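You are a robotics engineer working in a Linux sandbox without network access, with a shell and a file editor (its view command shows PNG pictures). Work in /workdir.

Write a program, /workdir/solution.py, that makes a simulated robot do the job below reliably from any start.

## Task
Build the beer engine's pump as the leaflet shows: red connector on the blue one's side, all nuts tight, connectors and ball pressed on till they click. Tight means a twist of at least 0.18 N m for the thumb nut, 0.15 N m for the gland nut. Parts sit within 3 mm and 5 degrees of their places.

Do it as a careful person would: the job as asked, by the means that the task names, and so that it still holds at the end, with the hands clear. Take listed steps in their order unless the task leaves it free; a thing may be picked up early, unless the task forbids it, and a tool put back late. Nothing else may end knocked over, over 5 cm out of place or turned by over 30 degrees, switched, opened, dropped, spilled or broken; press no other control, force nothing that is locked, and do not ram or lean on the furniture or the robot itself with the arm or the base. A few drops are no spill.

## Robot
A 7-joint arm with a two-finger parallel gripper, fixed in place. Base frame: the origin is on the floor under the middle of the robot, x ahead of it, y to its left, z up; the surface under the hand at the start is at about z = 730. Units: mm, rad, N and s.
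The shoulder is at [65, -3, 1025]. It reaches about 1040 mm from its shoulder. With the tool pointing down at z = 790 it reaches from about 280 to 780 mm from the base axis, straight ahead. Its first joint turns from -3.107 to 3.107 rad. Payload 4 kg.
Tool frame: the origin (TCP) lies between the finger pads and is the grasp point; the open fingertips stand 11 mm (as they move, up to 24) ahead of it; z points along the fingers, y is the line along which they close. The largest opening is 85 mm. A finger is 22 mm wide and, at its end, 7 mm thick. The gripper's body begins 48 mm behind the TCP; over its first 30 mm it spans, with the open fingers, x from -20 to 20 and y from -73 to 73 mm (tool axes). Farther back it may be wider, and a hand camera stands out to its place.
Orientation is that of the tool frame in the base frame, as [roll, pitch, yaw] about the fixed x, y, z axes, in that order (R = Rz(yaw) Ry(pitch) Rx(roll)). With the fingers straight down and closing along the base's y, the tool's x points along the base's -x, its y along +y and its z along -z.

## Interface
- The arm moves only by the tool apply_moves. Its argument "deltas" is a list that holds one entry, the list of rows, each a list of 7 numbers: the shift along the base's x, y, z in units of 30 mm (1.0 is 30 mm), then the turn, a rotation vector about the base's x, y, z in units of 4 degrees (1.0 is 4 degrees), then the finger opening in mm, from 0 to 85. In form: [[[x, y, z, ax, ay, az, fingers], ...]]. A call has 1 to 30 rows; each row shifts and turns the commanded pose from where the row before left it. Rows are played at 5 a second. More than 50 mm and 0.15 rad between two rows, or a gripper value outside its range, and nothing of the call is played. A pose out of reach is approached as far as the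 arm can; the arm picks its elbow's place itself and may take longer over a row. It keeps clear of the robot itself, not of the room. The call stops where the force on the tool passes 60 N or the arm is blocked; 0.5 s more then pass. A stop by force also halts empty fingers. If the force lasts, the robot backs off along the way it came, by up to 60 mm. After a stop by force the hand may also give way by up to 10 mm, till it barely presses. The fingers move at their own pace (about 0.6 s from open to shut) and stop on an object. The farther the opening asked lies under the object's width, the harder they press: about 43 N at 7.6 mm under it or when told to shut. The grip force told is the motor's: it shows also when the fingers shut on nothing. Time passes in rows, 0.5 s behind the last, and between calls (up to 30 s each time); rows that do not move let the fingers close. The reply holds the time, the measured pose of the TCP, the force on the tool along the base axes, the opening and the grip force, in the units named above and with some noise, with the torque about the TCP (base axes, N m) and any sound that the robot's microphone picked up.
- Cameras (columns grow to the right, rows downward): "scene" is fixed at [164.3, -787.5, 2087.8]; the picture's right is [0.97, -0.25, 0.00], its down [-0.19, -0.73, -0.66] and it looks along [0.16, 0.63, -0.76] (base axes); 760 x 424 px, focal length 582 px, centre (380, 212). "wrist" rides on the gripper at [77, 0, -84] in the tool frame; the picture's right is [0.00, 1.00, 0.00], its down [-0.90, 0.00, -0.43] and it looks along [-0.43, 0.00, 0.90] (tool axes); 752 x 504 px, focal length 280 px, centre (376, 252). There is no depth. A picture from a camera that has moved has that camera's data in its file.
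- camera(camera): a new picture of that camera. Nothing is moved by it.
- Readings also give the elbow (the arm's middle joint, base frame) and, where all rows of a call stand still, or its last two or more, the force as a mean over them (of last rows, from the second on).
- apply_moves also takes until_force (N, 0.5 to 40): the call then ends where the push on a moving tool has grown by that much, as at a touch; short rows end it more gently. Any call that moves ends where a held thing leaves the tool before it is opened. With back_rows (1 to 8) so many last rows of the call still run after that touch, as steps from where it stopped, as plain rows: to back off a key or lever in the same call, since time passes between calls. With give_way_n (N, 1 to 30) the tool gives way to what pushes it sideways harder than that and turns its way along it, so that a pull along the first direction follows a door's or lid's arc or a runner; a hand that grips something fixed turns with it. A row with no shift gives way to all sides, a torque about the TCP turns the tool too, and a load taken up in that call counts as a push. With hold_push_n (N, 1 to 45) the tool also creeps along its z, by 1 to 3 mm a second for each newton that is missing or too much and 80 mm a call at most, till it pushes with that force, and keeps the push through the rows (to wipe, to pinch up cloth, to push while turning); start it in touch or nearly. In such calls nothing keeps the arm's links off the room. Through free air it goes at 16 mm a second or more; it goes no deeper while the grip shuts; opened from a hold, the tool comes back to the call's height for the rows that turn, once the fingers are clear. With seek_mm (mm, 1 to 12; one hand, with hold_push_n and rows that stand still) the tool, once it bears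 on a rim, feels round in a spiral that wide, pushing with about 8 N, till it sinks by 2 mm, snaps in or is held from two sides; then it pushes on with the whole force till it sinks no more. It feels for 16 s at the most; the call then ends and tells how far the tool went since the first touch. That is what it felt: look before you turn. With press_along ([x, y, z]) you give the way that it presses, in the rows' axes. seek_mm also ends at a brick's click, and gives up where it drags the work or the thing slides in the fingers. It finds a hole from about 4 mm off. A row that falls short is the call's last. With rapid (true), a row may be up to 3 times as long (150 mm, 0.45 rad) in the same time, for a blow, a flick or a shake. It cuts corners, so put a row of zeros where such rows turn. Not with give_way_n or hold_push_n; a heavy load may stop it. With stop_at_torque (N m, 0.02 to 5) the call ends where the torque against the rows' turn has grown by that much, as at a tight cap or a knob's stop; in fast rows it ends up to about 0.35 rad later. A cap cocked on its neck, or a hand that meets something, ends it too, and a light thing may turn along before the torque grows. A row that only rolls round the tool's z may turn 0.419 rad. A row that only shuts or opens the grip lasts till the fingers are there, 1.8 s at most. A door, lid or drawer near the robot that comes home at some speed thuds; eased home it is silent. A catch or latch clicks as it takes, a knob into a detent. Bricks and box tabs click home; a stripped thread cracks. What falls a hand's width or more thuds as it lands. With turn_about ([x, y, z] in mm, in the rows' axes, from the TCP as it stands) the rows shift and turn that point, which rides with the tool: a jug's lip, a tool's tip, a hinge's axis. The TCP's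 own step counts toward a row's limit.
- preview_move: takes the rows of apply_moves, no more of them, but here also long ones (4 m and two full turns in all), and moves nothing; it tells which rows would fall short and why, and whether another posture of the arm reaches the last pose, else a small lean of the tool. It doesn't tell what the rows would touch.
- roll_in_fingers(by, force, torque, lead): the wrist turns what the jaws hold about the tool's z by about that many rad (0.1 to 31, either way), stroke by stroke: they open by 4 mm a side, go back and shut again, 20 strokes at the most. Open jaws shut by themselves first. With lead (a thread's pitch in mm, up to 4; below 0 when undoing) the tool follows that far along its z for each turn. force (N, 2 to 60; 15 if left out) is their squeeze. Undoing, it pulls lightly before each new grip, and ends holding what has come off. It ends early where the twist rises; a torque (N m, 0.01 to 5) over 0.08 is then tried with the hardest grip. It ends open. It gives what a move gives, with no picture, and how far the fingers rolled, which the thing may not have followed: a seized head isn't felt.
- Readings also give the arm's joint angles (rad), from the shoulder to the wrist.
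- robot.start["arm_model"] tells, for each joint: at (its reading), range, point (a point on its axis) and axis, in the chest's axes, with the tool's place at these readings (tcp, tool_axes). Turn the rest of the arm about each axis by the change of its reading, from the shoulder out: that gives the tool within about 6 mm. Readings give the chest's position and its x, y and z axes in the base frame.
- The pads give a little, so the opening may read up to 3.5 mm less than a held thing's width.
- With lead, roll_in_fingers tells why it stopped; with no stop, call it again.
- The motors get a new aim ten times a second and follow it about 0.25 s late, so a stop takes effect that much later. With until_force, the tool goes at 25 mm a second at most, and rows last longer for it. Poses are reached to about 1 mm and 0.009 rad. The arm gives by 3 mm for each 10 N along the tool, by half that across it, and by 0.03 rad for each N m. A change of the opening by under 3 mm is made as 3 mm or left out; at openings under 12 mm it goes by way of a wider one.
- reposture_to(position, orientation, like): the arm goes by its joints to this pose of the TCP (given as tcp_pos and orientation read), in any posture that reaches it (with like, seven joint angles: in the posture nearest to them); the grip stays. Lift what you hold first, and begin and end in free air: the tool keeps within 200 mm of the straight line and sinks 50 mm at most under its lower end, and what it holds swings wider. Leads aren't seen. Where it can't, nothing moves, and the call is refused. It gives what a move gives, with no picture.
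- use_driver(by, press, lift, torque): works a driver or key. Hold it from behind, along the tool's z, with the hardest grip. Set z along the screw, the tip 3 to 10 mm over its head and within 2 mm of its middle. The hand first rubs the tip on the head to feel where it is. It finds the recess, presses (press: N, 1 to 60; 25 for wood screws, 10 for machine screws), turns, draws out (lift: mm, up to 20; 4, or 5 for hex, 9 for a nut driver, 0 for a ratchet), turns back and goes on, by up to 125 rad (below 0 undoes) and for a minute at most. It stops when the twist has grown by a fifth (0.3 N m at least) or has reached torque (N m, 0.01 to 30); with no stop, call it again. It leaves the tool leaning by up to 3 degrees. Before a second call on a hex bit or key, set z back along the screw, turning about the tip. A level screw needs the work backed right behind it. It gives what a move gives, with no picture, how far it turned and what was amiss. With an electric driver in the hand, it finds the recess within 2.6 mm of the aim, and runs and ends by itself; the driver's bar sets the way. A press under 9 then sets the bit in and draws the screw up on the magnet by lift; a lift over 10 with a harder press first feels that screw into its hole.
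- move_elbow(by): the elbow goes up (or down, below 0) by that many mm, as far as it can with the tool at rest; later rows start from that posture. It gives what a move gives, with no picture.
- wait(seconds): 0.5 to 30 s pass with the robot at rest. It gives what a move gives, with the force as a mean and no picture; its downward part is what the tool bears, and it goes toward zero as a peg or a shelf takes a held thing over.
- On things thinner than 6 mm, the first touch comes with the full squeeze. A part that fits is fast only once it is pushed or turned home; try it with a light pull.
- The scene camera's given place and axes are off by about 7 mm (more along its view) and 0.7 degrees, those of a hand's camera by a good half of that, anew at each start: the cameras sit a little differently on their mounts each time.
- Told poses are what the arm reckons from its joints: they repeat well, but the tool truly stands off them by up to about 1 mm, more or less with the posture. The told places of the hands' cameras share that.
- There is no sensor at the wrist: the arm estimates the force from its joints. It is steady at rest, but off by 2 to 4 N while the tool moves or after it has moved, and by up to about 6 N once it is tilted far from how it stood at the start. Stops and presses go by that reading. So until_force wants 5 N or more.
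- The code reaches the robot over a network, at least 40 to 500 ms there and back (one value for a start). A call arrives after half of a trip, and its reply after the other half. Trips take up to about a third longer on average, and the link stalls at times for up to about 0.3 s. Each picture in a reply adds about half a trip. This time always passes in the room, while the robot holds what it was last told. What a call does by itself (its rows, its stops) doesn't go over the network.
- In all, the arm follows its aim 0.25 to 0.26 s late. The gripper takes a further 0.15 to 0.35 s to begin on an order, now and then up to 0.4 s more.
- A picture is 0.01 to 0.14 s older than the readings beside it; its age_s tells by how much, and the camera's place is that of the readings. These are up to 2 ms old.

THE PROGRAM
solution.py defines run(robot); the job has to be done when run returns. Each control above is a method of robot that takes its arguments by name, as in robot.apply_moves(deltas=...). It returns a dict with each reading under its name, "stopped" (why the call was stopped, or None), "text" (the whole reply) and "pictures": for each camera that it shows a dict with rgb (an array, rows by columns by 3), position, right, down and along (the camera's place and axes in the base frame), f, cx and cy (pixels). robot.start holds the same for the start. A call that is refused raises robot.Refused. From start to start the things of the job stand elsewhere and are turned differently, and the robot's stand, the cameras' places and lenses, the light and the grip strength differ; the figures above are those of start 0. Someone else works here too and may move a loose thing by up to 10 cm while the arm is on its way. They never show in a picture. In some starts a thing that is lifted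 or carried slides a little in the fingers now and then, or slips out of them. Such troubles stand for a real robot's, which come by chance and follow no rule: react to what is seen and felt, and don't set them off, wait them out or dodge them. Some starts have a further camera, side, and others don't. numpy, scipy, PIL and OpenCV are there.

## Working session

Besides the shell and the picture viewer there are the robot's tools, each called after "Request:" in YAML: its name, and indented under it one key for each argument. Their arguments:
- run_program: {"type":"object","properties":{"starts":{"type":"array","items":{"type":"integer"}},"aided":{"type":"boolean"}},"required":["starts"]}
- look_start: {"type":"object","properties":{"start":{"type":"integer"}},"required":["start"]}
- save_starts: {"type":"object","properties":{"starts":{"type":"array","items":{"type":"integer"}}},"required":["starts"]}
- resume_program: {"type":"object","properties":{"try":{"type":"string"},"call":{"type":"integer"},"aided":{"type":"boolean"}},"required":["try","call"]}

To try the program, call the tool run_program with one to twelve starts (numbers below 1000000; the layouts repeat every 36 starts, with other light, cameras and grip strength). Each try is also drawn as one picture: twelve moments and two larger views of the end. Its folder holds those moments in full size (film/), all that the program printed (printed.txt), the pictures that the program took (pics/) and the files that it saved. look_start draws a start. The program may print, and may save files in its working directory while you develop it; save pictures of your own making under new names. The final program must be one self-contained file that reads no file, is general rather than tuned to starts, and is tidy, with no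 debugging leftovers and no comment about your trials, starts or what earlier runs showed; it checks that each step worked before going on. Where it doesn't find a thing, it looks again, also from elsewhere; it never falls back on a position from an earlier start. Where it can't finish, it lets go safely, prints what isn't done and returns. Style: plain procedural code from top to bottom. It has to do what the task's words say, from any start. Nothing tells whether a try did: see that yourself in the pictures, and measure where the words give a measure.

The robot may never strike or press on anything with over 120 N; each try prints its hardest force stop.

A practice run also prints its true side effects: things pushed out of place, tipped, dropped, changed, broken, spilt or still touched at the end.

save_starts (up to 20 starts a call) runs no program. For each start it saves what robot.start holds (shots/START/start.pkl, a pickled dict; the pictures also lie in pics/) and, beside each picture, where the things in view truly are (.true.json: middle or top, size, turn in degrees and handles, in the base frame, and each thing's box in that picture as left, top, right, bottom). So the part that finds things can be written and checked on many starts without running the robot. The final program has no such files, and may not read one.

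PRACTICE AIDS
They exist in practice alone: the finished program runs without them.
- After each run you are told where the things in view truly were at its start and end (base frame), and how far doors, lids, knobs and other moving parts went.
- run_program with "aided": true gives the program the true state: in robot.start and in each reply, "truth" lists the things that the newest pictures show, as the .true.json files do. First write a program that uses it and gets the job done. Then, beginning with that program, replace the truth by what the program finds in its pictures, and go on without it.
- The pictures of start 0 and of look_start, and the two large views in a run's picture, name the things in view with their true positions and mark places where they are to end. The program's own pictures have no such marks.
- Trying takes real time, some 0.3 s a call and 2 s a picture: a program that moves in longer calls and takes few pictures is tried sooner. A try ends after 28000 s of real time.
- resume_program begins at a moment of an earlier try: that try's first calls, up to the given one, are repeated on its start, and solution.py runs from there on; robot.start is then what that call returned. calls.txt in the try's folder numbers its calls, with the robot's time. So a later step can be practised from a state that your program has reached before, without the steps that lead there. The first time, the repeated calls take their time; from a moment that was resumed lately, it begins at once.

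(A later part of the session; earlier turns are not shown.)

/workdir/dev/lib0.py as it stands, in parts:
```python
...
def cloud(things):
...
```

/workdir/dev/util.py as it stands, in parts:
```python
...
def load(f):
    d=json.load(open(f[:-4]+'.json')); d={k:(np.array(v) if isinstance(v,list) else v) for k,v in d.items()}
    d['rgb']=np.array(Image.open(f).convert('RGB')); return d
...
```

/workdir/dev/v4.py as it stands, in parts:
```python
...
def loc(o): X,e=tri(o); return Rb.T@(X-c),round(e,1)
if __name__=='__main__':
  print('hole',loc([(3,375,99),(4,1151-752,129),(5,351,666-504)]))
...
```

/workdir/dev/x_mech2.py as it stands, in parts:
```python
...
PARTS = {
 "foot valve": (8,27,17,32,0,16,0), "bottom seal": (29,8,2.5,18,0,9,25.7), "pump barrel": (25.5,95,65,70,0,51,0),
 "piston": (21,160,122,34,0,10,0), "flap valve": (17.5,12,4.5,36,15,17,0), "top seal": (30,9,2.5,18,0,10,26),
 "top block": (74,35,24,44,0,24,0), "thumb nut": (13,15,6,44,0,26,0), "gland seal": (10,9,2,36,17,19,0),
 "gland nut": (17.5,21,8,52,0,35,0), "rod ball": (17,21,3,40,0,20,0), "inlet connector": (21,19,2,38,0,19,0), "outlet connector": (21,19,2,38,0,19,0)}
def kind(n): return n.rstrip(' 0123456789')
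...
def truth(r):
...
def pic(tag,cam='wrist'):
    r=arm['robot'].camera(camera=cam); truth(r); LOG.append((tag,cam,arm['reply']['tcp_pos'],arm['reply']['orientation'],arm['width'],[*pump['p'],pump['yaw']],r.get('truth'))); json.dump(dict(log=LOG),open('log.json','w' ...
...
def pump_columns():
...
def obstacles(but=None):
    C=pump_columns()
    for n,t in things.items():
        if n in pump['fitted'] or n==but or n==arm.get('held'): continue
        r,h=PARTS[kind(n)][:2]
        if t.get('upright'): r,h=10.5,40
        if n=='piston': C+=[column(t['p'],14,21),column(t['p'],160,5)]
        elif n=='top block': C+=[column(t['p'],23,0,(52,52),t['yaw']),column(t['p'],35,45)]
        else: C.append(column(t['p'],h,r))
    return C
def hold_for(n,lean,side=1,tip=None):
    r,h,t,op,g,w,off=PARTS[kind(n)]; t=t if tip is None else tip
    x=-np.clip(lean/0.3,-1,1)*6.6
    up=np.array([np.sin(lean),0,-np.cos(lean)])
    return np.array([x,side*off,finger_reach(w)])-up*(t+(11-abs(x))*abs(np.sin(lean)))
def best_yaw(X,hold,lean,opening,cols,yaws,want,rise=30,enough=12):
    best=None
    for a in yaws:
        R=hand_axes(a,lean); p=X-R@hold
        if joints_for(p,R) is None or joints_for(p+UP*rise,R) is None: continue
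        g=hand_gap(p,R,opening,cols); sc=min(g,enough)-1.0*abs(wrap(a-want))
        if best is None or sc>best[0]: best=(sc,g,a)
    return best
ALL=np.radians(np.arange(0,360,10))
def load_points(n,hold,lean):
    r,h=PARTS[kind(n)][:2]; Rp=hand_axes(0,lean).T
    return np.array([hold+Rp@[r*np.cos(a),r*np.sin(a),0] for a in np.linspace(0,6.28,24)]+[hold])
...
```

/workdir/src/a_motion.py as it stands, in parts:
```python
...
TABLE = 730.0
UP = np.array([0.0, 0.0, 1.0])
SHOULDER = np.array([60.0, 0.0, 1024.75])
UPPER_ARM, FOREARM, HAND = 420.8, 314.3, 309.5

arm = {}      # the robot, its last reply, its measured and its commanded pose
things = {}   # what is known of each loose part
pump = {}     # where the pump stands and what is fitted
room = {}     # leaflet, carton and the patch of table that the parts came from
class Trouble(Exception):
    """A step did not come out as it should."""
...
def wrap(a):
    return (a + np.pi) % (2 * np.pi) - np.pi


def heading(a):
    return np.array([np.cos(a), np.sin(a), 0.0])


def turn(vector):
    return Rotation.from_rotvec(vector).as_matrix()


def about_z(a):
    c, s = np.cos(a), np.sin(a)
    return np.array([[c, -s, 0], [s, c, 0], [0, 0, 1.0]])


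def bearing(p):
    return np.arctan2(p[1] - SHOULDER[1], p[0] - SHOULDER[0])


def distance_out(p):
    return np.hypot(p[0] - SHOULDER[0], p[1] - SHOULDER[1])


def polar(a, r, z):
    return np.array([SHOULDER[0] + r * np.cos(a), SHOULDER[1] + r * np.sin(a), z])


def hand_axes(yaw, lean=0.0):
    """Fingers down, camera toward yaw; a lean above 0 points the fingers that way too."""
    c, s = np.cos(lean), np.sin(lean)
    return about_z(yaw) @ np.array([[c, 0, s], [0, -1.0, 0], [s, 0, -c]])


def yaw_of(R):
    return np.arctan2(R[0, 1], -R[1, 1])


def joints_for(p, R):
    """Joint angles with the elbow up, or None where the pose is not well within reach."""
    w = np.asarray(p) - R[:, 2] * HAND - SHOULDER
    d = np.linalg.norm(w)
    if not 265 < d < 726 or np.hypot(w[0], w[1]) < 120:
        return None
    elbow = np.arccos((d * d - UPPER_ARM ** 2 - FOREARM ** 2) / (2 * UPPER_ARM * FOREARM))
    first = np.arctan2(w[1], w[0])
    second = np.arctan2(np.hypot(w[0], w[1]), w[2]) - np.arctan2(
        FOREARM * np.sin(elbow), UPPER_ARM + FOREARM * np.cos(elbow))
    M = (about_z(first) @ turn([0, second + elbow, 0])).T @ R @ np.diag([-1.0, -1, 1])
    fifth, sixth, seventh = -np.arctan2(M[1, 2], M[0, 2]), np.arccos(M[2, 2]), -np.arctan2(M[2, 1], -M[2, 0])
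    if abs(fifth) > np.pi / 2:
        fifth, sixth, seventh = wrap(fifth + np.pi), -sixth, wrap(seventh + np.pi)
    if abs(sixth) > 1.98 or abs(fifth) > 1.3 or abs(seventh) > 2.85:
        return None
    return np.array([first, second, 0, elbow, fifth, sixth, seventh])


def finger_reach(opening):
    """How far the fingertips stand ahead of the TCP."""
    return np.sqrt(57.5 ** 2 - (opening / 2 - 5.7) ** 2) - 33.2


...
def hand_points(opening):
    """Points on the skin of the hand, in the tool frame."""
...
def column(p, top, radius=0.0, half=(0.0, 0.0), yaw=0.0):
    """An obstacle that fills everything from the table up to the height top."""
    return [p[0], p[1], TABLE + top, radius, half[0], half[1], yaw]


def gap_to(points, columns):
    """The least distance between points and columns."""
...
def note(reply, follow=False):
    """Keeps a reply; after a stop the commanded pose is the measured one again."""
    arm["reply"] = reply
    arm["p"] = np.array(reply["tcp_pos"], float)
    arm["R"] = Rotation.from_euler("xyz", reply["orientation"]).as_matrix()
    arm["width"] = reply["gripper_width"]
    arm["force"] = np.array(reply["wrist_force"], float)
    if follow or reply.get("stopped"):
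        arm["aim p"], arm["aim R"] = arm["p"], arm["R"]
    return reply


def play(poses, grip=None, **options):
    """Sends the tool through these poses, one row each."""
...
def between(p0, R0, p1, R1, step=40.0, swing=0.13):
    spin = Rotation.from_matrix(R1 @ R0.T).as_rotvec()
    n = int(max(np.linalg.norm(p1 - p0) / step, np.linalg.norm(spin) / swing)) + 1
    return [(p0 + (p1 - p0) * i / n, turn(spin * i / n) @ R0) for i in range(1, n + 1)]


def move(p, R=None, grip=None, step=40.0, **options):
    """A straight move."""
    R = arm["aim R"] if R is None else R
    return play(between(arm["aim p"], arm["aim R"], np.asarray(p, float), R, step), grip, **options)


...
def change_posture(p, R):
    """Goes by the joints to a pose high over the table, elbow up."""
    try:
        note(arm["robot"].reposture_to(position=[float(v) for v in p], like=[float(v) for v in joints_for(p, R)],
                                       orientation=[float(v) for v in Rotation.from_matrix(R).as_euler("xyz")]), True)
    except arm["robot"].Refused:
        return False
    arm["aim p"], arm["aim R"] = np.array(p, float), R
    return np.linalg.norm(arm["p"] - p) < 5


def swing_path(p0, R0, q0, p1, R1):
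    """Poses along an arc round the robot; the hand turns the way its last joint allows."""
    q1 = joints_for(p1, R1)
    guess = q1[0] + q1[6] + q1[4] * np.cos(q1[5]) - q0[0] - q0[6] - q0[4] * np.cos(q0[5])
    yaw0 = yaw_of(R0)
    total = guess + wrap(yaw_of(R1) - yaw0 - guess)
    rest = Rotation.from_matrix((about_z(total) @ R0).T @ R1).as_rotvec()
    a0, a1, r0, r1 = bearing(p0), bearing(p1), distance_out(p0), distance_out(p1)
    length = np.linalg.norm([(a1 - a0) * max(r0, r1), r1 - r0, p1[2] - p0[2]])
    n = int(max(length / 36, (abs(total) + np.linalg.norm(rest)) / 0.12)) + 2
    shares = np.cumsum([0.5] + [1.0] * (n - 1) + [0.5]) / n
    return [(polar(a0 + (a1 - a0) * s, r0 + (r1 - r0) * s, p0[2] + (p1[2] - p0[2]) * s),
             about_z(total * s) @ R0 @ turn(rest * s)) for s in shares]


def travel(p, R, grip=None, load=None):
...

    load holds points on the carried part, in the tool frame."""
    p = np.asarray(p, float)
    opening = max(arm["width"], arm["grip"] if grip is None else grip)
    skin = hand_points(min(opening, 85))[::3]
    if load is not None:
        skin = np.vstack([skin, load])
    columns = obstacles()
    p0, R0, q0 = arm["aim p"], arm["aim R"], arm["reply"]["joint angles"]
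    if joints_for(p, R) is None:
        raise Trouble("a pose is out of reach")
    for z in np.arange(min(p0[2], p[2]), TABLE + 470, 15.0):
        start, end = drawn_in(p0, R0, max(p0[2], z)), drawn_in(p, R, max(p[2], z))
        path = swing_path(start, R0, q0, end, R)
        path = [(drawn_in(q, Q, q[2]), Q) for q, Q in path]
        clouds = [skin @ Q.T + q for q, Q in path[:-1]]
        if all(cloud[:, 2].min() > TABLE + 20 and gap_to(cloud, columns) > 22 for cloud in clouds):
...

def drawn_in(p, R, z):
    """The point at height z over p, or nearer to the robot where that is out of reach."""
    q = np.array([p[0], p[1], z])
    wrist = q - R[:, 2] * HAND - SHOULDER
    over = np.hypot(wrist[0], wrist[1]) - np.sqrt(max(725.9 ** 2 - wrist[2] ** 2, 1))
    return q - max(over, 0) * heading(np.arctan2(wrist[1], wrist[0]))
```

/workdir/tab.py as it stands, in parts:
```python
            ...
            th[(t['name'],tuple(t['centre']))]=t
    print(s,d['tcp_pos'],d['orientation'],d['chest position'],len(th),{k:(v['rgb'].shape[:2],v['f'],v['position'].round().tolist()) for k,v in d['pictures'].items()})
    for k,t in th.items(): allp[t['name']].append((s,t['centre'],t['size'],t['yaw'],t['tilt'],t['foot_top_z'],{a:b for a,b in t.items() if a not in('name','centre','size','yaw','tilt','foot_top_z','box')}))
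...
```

View /workdir/runs/015_start10/film.png

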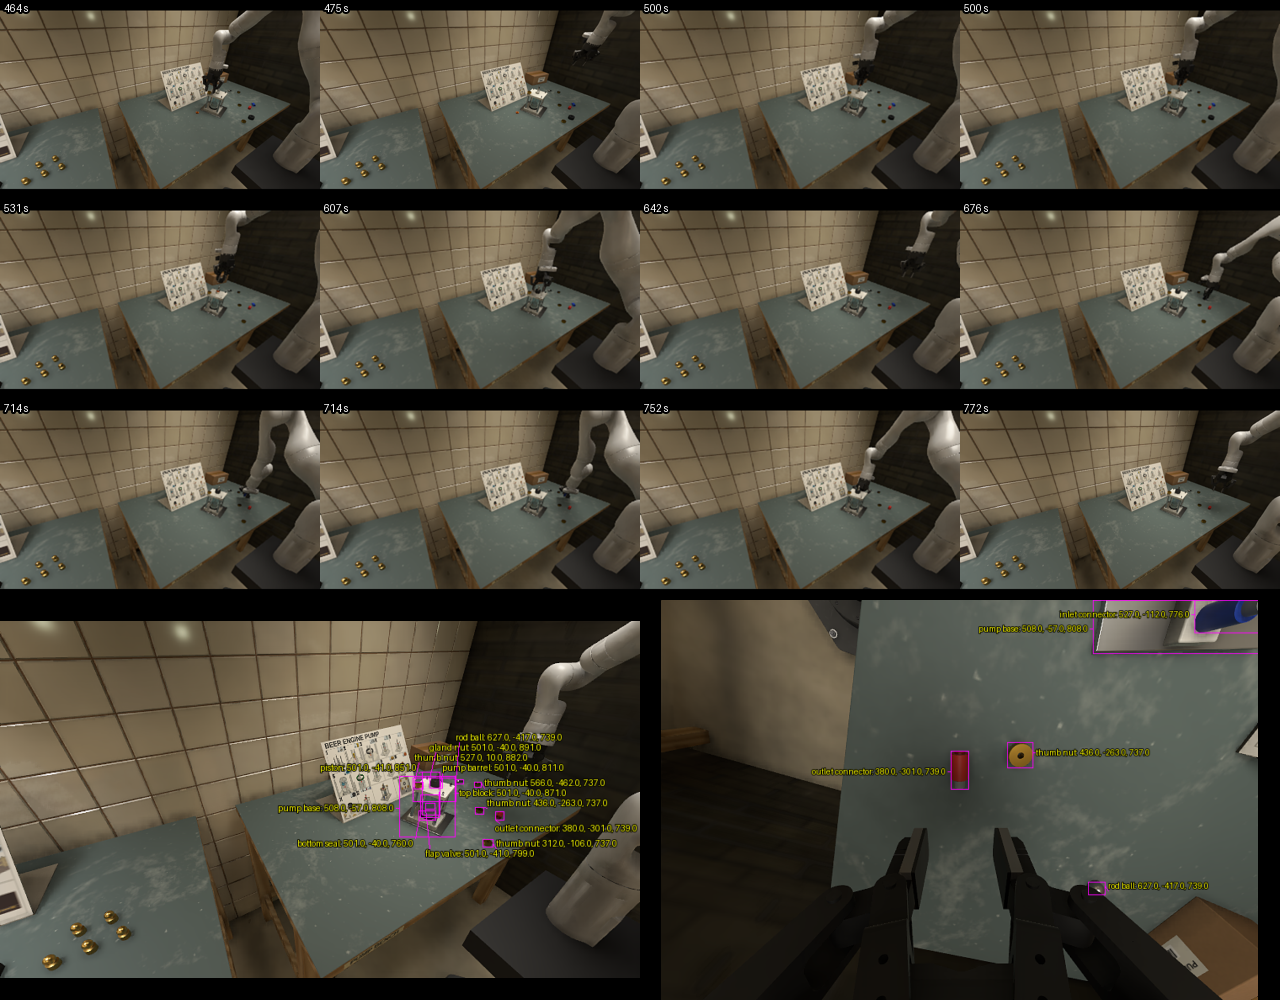

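```bash
cd /workdir; python - <<'E'
s=open('src/a_motion.py').read()
a=s.index('def joints_for'); b=s.index('def finger_reach')
s=s[:a]+'''def joints_for(p, R):
    """The joint angles of a pose with the elbow up, and how far the wrist is from the shoulder."""
    w = np.asarray(p) - R[:, 2] * HAND - SHOULDER
    d = np.linalg.norm(w)
    elbow = np.arccos(np.clip((d * d - UPPER_ARM ** 2 - FOREARM ** 2) / (2 * UPPER_ARM * FOREARM), -1, 1))
    first = np.arctan2(w[1], w[0])
    second = np.arctan2(np.hypot(w[0], w[1]), w[2]) - np.arctan2(
        FOREARM * np.sin(elbow), UPPER_ARM + FOREARM * np.cos(elbow))
    M = (about_z(first) @ turn([0, second + elbow, 0])).T @ R @ np.diag([-1.0, -1, 1])
    fifth, seventh = -np.arctan2(M[1, 2], M[0, 2]), -np.arctan2(M[2, 1], -M[2, 0])
    sixth = np.arccos(np.clip(M[2, 2], -1, 1))
    if abs(fifth) > np.pi / 2:
        fifth, sixth, seventh = wrap(fifth + np.pi), -sixth, wrap(seventh + np.pi)
    return np.array([first, second, 0, elbow, fifth, sixth, seventh]), d


def reachable(p, R):
    q, d = joints_for(p, R)
    wrist = np.asarray(p) - R[:, 2] * HAND
    return 265 < d < FULL_STRETCH and distance_out(wrist) > 120 and all(abs(q[4:]) < [1.3, 1.98, 2.85])


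'''+s[b:]
s=s.replace("UPPER_ARM, FOREARM, HAND = 420.8, 314.3, 309.5\n","UPPER_ARM, FOREARM, HAND = 420.8, 314.3, 309.5\nFULL_STRETCH = 726.0\n")
s=s.replace("like=[float(v) for v in joints_for(p, R)],","like=[float(v) for v in joints_for(p, R)[0]],")
a=s.index('def swing_path'); 
s=s[:a]+'''def drawn_in(p, R, z):
    """The point at height z over p, or nearer to the robot where that is out of reach."""
    q = np.array([p[0], p[1], z])
    wrist = q - R[:, 2] * HAND - SHOULDER
    over = np.hypot(wrist[0], wrist[1]) - np.sqrt(max((FULL_STRETCH - 0.1) ** 2 - wrist[2] ** 2, 1))
    return q - max(over, 0) * heading(np.arctan2(wrist[1], wrist[0]))


def swing_path(p0, R0, p1, R1):
    """Poses along an arc round the robot; the hand turns the way that its last joint allows."""
    q0, q1 = joints_for(arm["p"], arm["R"])[0], joints_for(p1, R1)[0]
    last = arm["reply"]["joint angles"]
    roll = last[6] + last[4] * np.cos(last[5])
    roll += wrap(q0[6] + q0[4] * np.cos(q0[5]) - roll)
    guess = q1[0] + q1[6] + q1[4] * np.cos(q1[5]) - q0[0] - roll
    total = guess + wrap(yaw_of(R1) - yaw_of(R0) - guess)
    rest = Rotation.from_matrix((about_z(total) @ R0).T @ R1).as_rotvec()
    a0, a1, r0, r1 = bearing(p0), bearing(p1), distance_out(p0), distance_out(p1)
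    length = np.linalg.norm([(a1 - a0) * max(r0, r1), r1 - r0, p1[2] - p0[2]])
    n = int(max(length / 40, (abs(total) + np.linalg.norm(rest)) / 0.135)) + 1
    path = []
    for s in np.cumsum([0.5] + [1.0] * (n - 1) + [0.5]) / n:
        R = about_z(total * s) @ R0 @ turn(rest * s)
        p = polar(a0 + (a1 - a0) * s, r0 + (r1 - r0) * s, p0[2] + (p1[2] - p0[2]) * s)
        path.append((drawn_in(p, R, p[2]), R))
    return path


def travel(p, R, grip=None):
    """Up, across at the lowest height that clears everything, and down to the pose."""
    p = np.asarray(p, float)
    if not reachable(p, R):
        raise Trouble("a pose is out of reach")
    skin = hand_points(min(max(arm["width"], arm["grip"] if grip is None else grip), 85))[::3]
    skin = np.vstack([skin, load_points()])
    columns = obstacles()
    for attempt in range(4):
        p0, R0 = arm["aim p"], arm["aim R"]
        far = np.linalg.norm((p - p0)[:2]) > 60 and max(distance_out(p), distance_out(p0)) > 700
        for z in np.arange(min(p0[2], p[2]), TABLE + 470, 15.0):
            start, end = drawn_in(p0, R0, max(p0[2], z)), drawn_in(p, R, max(p[2], z))
            path = swing_path(start, R0, end, R)
            clouds = (skin @ Q.T + q for q, Q in path)
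            if all(cloud[:, 2].min() > TABLE + (40 if far else 10) and gap_to(cloud, columns) > 18 for cloud in clouds):
                break
        poses = between(p0, R0, start, R0, 30) if start[2] > p0[2] + 0.1 else []
        for pose in path:
            poses += between(*(poses[-1] if poses else (p0, R0)), *pose, 49, 0.148)
        if attempt == 2:
            move([*p0[:2], max(p0[2], TABLE + 300)])
            end = drawn_in(p, R, max(p[2], TABLE + 330))
            change_posture(end, R)
        else:
            reply = play(poses, grip)
            if reply["stopped"]:
                raise Trouble("the arm stopped on its way: " + reply["stopped"])
        if np.linalg.norm(arm["p"] - end) < 3 and np.linalg.norm(arm["R"] - R) < 0.03:
            break
        print("SHORT", arm["p"] - end, np.linalg.norm(arm["R"] - R), arm["reply"]["text"])  # DEV
        arm["aim p"], arm["aim R"] = arm["p"], arm["R"]
    else:
        raise Trouble("the arm did not get to a pose")
    sag = SHOULDER[2] + UPPER_ARM * np.cos(joints_for(end, R)[0][1]) - arm["reply"]["elbow"][2]
    if sag > 25:
        note(arm["robot"].move_elbow(by=float(sag)))
    if np.linalg.norm(end - p) > 0.1:
        move(p, R, step=30)


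'''
open('src/a_motion.py','w').write(s)

s=open('dev/x_mech2.py').read()
s=s[:s.index('def load_points')]
s=s.replace("if joints_for(p,R) is None or joints_for(p+UP*rise,R) is None: continue","if not (reachable(p,R) and reachable(p+UP*rise,R)): continue")
s=s.replace("    C=pump_columns()\n","    C=pump_columns()+leaf()\n")
s+='''
def leaf():
    t=room.get('leaflet')
    if not t: return []
    y=np.radians(t['yaw']); n=about_z(y)@[0,1,0]; c=np.array(t['centre'])
    if n@(c-SHOULDER)<0: n=-n
    e=c-n*96.5
    return [column(e+n*(d+100),2*d+30,0,(210,100),y) for d in range(0,135,15)]
def load_points(): return np.zeros((0,3))
def view(target,dist,yaw,lean,row=190):
    R=hand_axes(yaw,lean); a=np.radians(25.6)+np.arctan((row-252)/280); ray=R@[-np.sin(a),0,np.cos(a)]
    p=target-ray*dist-R@[77,0,-84]; return drawn_in(p,R,p[2]),R
def run(robot):
    sys.stdout=open('out.txt','w',buffering=1); np.set_printoptions(precision=2,suppress=True)
    arm['robot']=robot; note(robot.start,True); arm['grip']=85.0; pump['fitted']=[]; truth(robot.start)
    move([*arm['p'][:2],1090])
    print(change_posture(polar(-.45,420,1090),hand_axes(-.45,.3)))
    for a in (-.45,0,.45,.9,1.35):
        travel(polar(a,400,1040),hand_axes(a,.5)); pic('first')
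    b=bearing(pump['p'])
    try:
        for da,lean,d in ((0,0,300),(1.57,0,280),(2.7,0,330),(-1.57,0,280),(-2.6,0,400),(-.7,.5,380),(0.7,.5,300)):
            p,R=view(pump['p']+UP*40,d,b+da,lean)
            if p[2]<TABLE+205: p=drawn_in(p,R,TABLE+205)
            if not reachable(p,R): print('unreach',da); continue
            travel(p,R); pic('base')
        for r,das in ((300,(-1.0,-.35,.35,1.0)),(490,(.9,.45,0,-.45,-.9)),(680,(-.7,-.35,0,.35,.7))):
            for da in das: travel(polar(b+da,r,990),hand_axes(b+da,.3)); pic('survey')
        for n in sorted(things,key=lambda n:-bearing(things[n]['p'])):
            X=things[n]['p'].copy(); X[2]=TABLE; r,h,t,op,g,w,off=PARTS[kind(n)]; arm['busy']=n
            for lean in (0,0.2,0.35,0.5,0.62,0.74,0.85):
                hold=hold_for(n,lean); bb=best_yaw(X,hold,lean,op,obstacles(n),ALL if lean==0 else bearing(X)+np.radians([0,-10,10,-20,20]),bearing(X),rise=60)
                if bb and bb[1]>4: break
            else: print('no grasp',n); continue
            R=hand_axes(bb[2],lean); p=X-R@hold; print(n,distance_out(X),lean,bb)
            travel(drawn_in(p,R,p[2]+130),R,op); pic(n+' look')
            if np.linalg.norm(things[n]['p'][:2]-X[:2])>3: print('MOVED',n); continue
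            q=drawn_in(p,R,p[2]+min(h-t,40)+20); move(q); pic(n+' hover')
            if np.linalg.norm(things[n]['p'][:2]-X[:2])>3: print('MOVED late',n)
    except Exception as e:
        import traceback; traceback.print_exc(file=sys.stdout)
'''
open('dev/x_collect.py','w').write(s)
E
cat src/a_motion.py dev/x_collect.py > solution.py
cat > dev/mock.py <<'E'
"""Kinematic stand-in for the robot, to catch slips of the pen before a real try."""
import sys,json,glob,pickle,numpy as np,runpy
from scipy.spatial.transform import Rotation as Rot
class Robot:
    class Refused(Exception): pass
    def __init__(s,st,M):
        s.M=M; s.start=pickle.load(open(f'/workdir/shots/{st}/start.pkl','rb')); s.p=np.array(s.start['tcp_pos']); s.R=Rot.from_euler('xyz',s.start['orientation']).as_matrix(); s.w=85; s.t=0
        T={}
        for f in glob.glob(f'/workdir/shots/{st}/pics/*.true.json'):
            for t in json.load(open(f))['things']: T[t['name'],tuple(t['centre'])]=t
        s.start['truth']=s.T=list(T.values())
    def rep(s):
        q,d=s.M['joints_for'](s.p,s.R)
        return dict(s.start,time=s.t,tcp_pos=list(s.p),orientation=list(Rot.from_matrix(s.R).as_euler('xyz')),gripper_width=s.w,**{'joint angles':list(q)},elbow=[0,0,2000])
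    def apply_moves(s,deltas,**k):
        assert 1<=len(deltas[0])<=30
        for r in deltas[0]:
            assert np.linalg.norm(r[:3])*30<=50 and np.radians(np.linalg.norm(r[3:6])*4)<=.15 and 0<=r[6]<=85,r
            s.p=s.p+np.array(r[:3])*30; s.R=Rot.from_rotvec(np.radians(r[3:6])*4).as_matrix()@s.R; s.w=r[6]; s.t+=.2
        s.t+=.7; return s.rep()
    def wait(s,seconds): s.t+=seconds; return s.rep()
    def reposture_to(s,position,orientation,like): s.p=np.array(position); s.R=Rot.from_euler('xyz',orientation).as_matrix(); return s.rep()
    def camera(s,camera): return dict(truth=s.T,pictures=s.start['pictures'])
if __name__=='__main__':
    import os,time; os.chdir('/tmp'); so=sys.stdout
    for st in sys.argv[1:]:
        M=runpy.run_path('/workdir/solution.py'); r=Robot(int(st),M); t=time.time(); M['run'](r); sys.stdout=so; print(st,r.t,time.time()-t); print(open('/tmp/out.txt').read()[-1500:])
E
python dev/mock.py 25 | cut -c1-200
```

```text
25 122.80000000000088 1.0241270065307617
7514 0 (np.float64(11.998147724204163), 17.693340857972036, np.float64(1.2217304763960306))
thumb nut 2 609.1108273541031 0 (np.float64(11.935643575555696), 31.559022815096284, np.float64(1.0471975511965976))
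foot valve 718.2450835195463 0.2 (np.float64(12.0), 36.93863010342128, np.float64(1.0996768767694731))
piston 477.29760108343305 0 (np.float64(11.962538012182517), 95.69012404022517, np.float64(1.0471975511965976))
thumb nut 1 782.7675261531996 0.35 (np.float64(12.0), 33.41625130557107, np.float64(1.0682889304847365))
top seal 530.3404566879657 0 (np.float64(11.964755982391612), 39.249878293076755, np.float64(0.8726646259971648))
gland seal 718.4107460220789 0 (np.float64(11.57037901579611), 11.64923210409238, np.float64(0.6981317007977318))
inlet connector 598.1212251709514 0 (np.float64(11.912872811209091), np.float64(46.23361401645059), np.float64(0.5235987755982988))
thumb nut 4 452.924938593582 0 (np.float64(11.928247865860403), np.float64(50.69345276538229), np.float64(0.5235987755982988))
thumb nut 3 723.8957107208192 0.2 (np.float64(11.825467074800567), 12.4661863916224, np.float64(0.7142416935356746))
gland nut 514.2081290683764 0 (np.float64(11.976865530010878), np.float64(53.27879628762605), np.float64(0.3490658503988659))
top block 765.3731116259572 0.2 (np.float64(12.0), np.float64(66.13126248539334), np.float64(0.27794072147565885))
rod ball 587.5721232325441 0 (np.float64(11.996491454042934), np.float64(47.44554485577942), np.float64(0.17453292519943295))
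```

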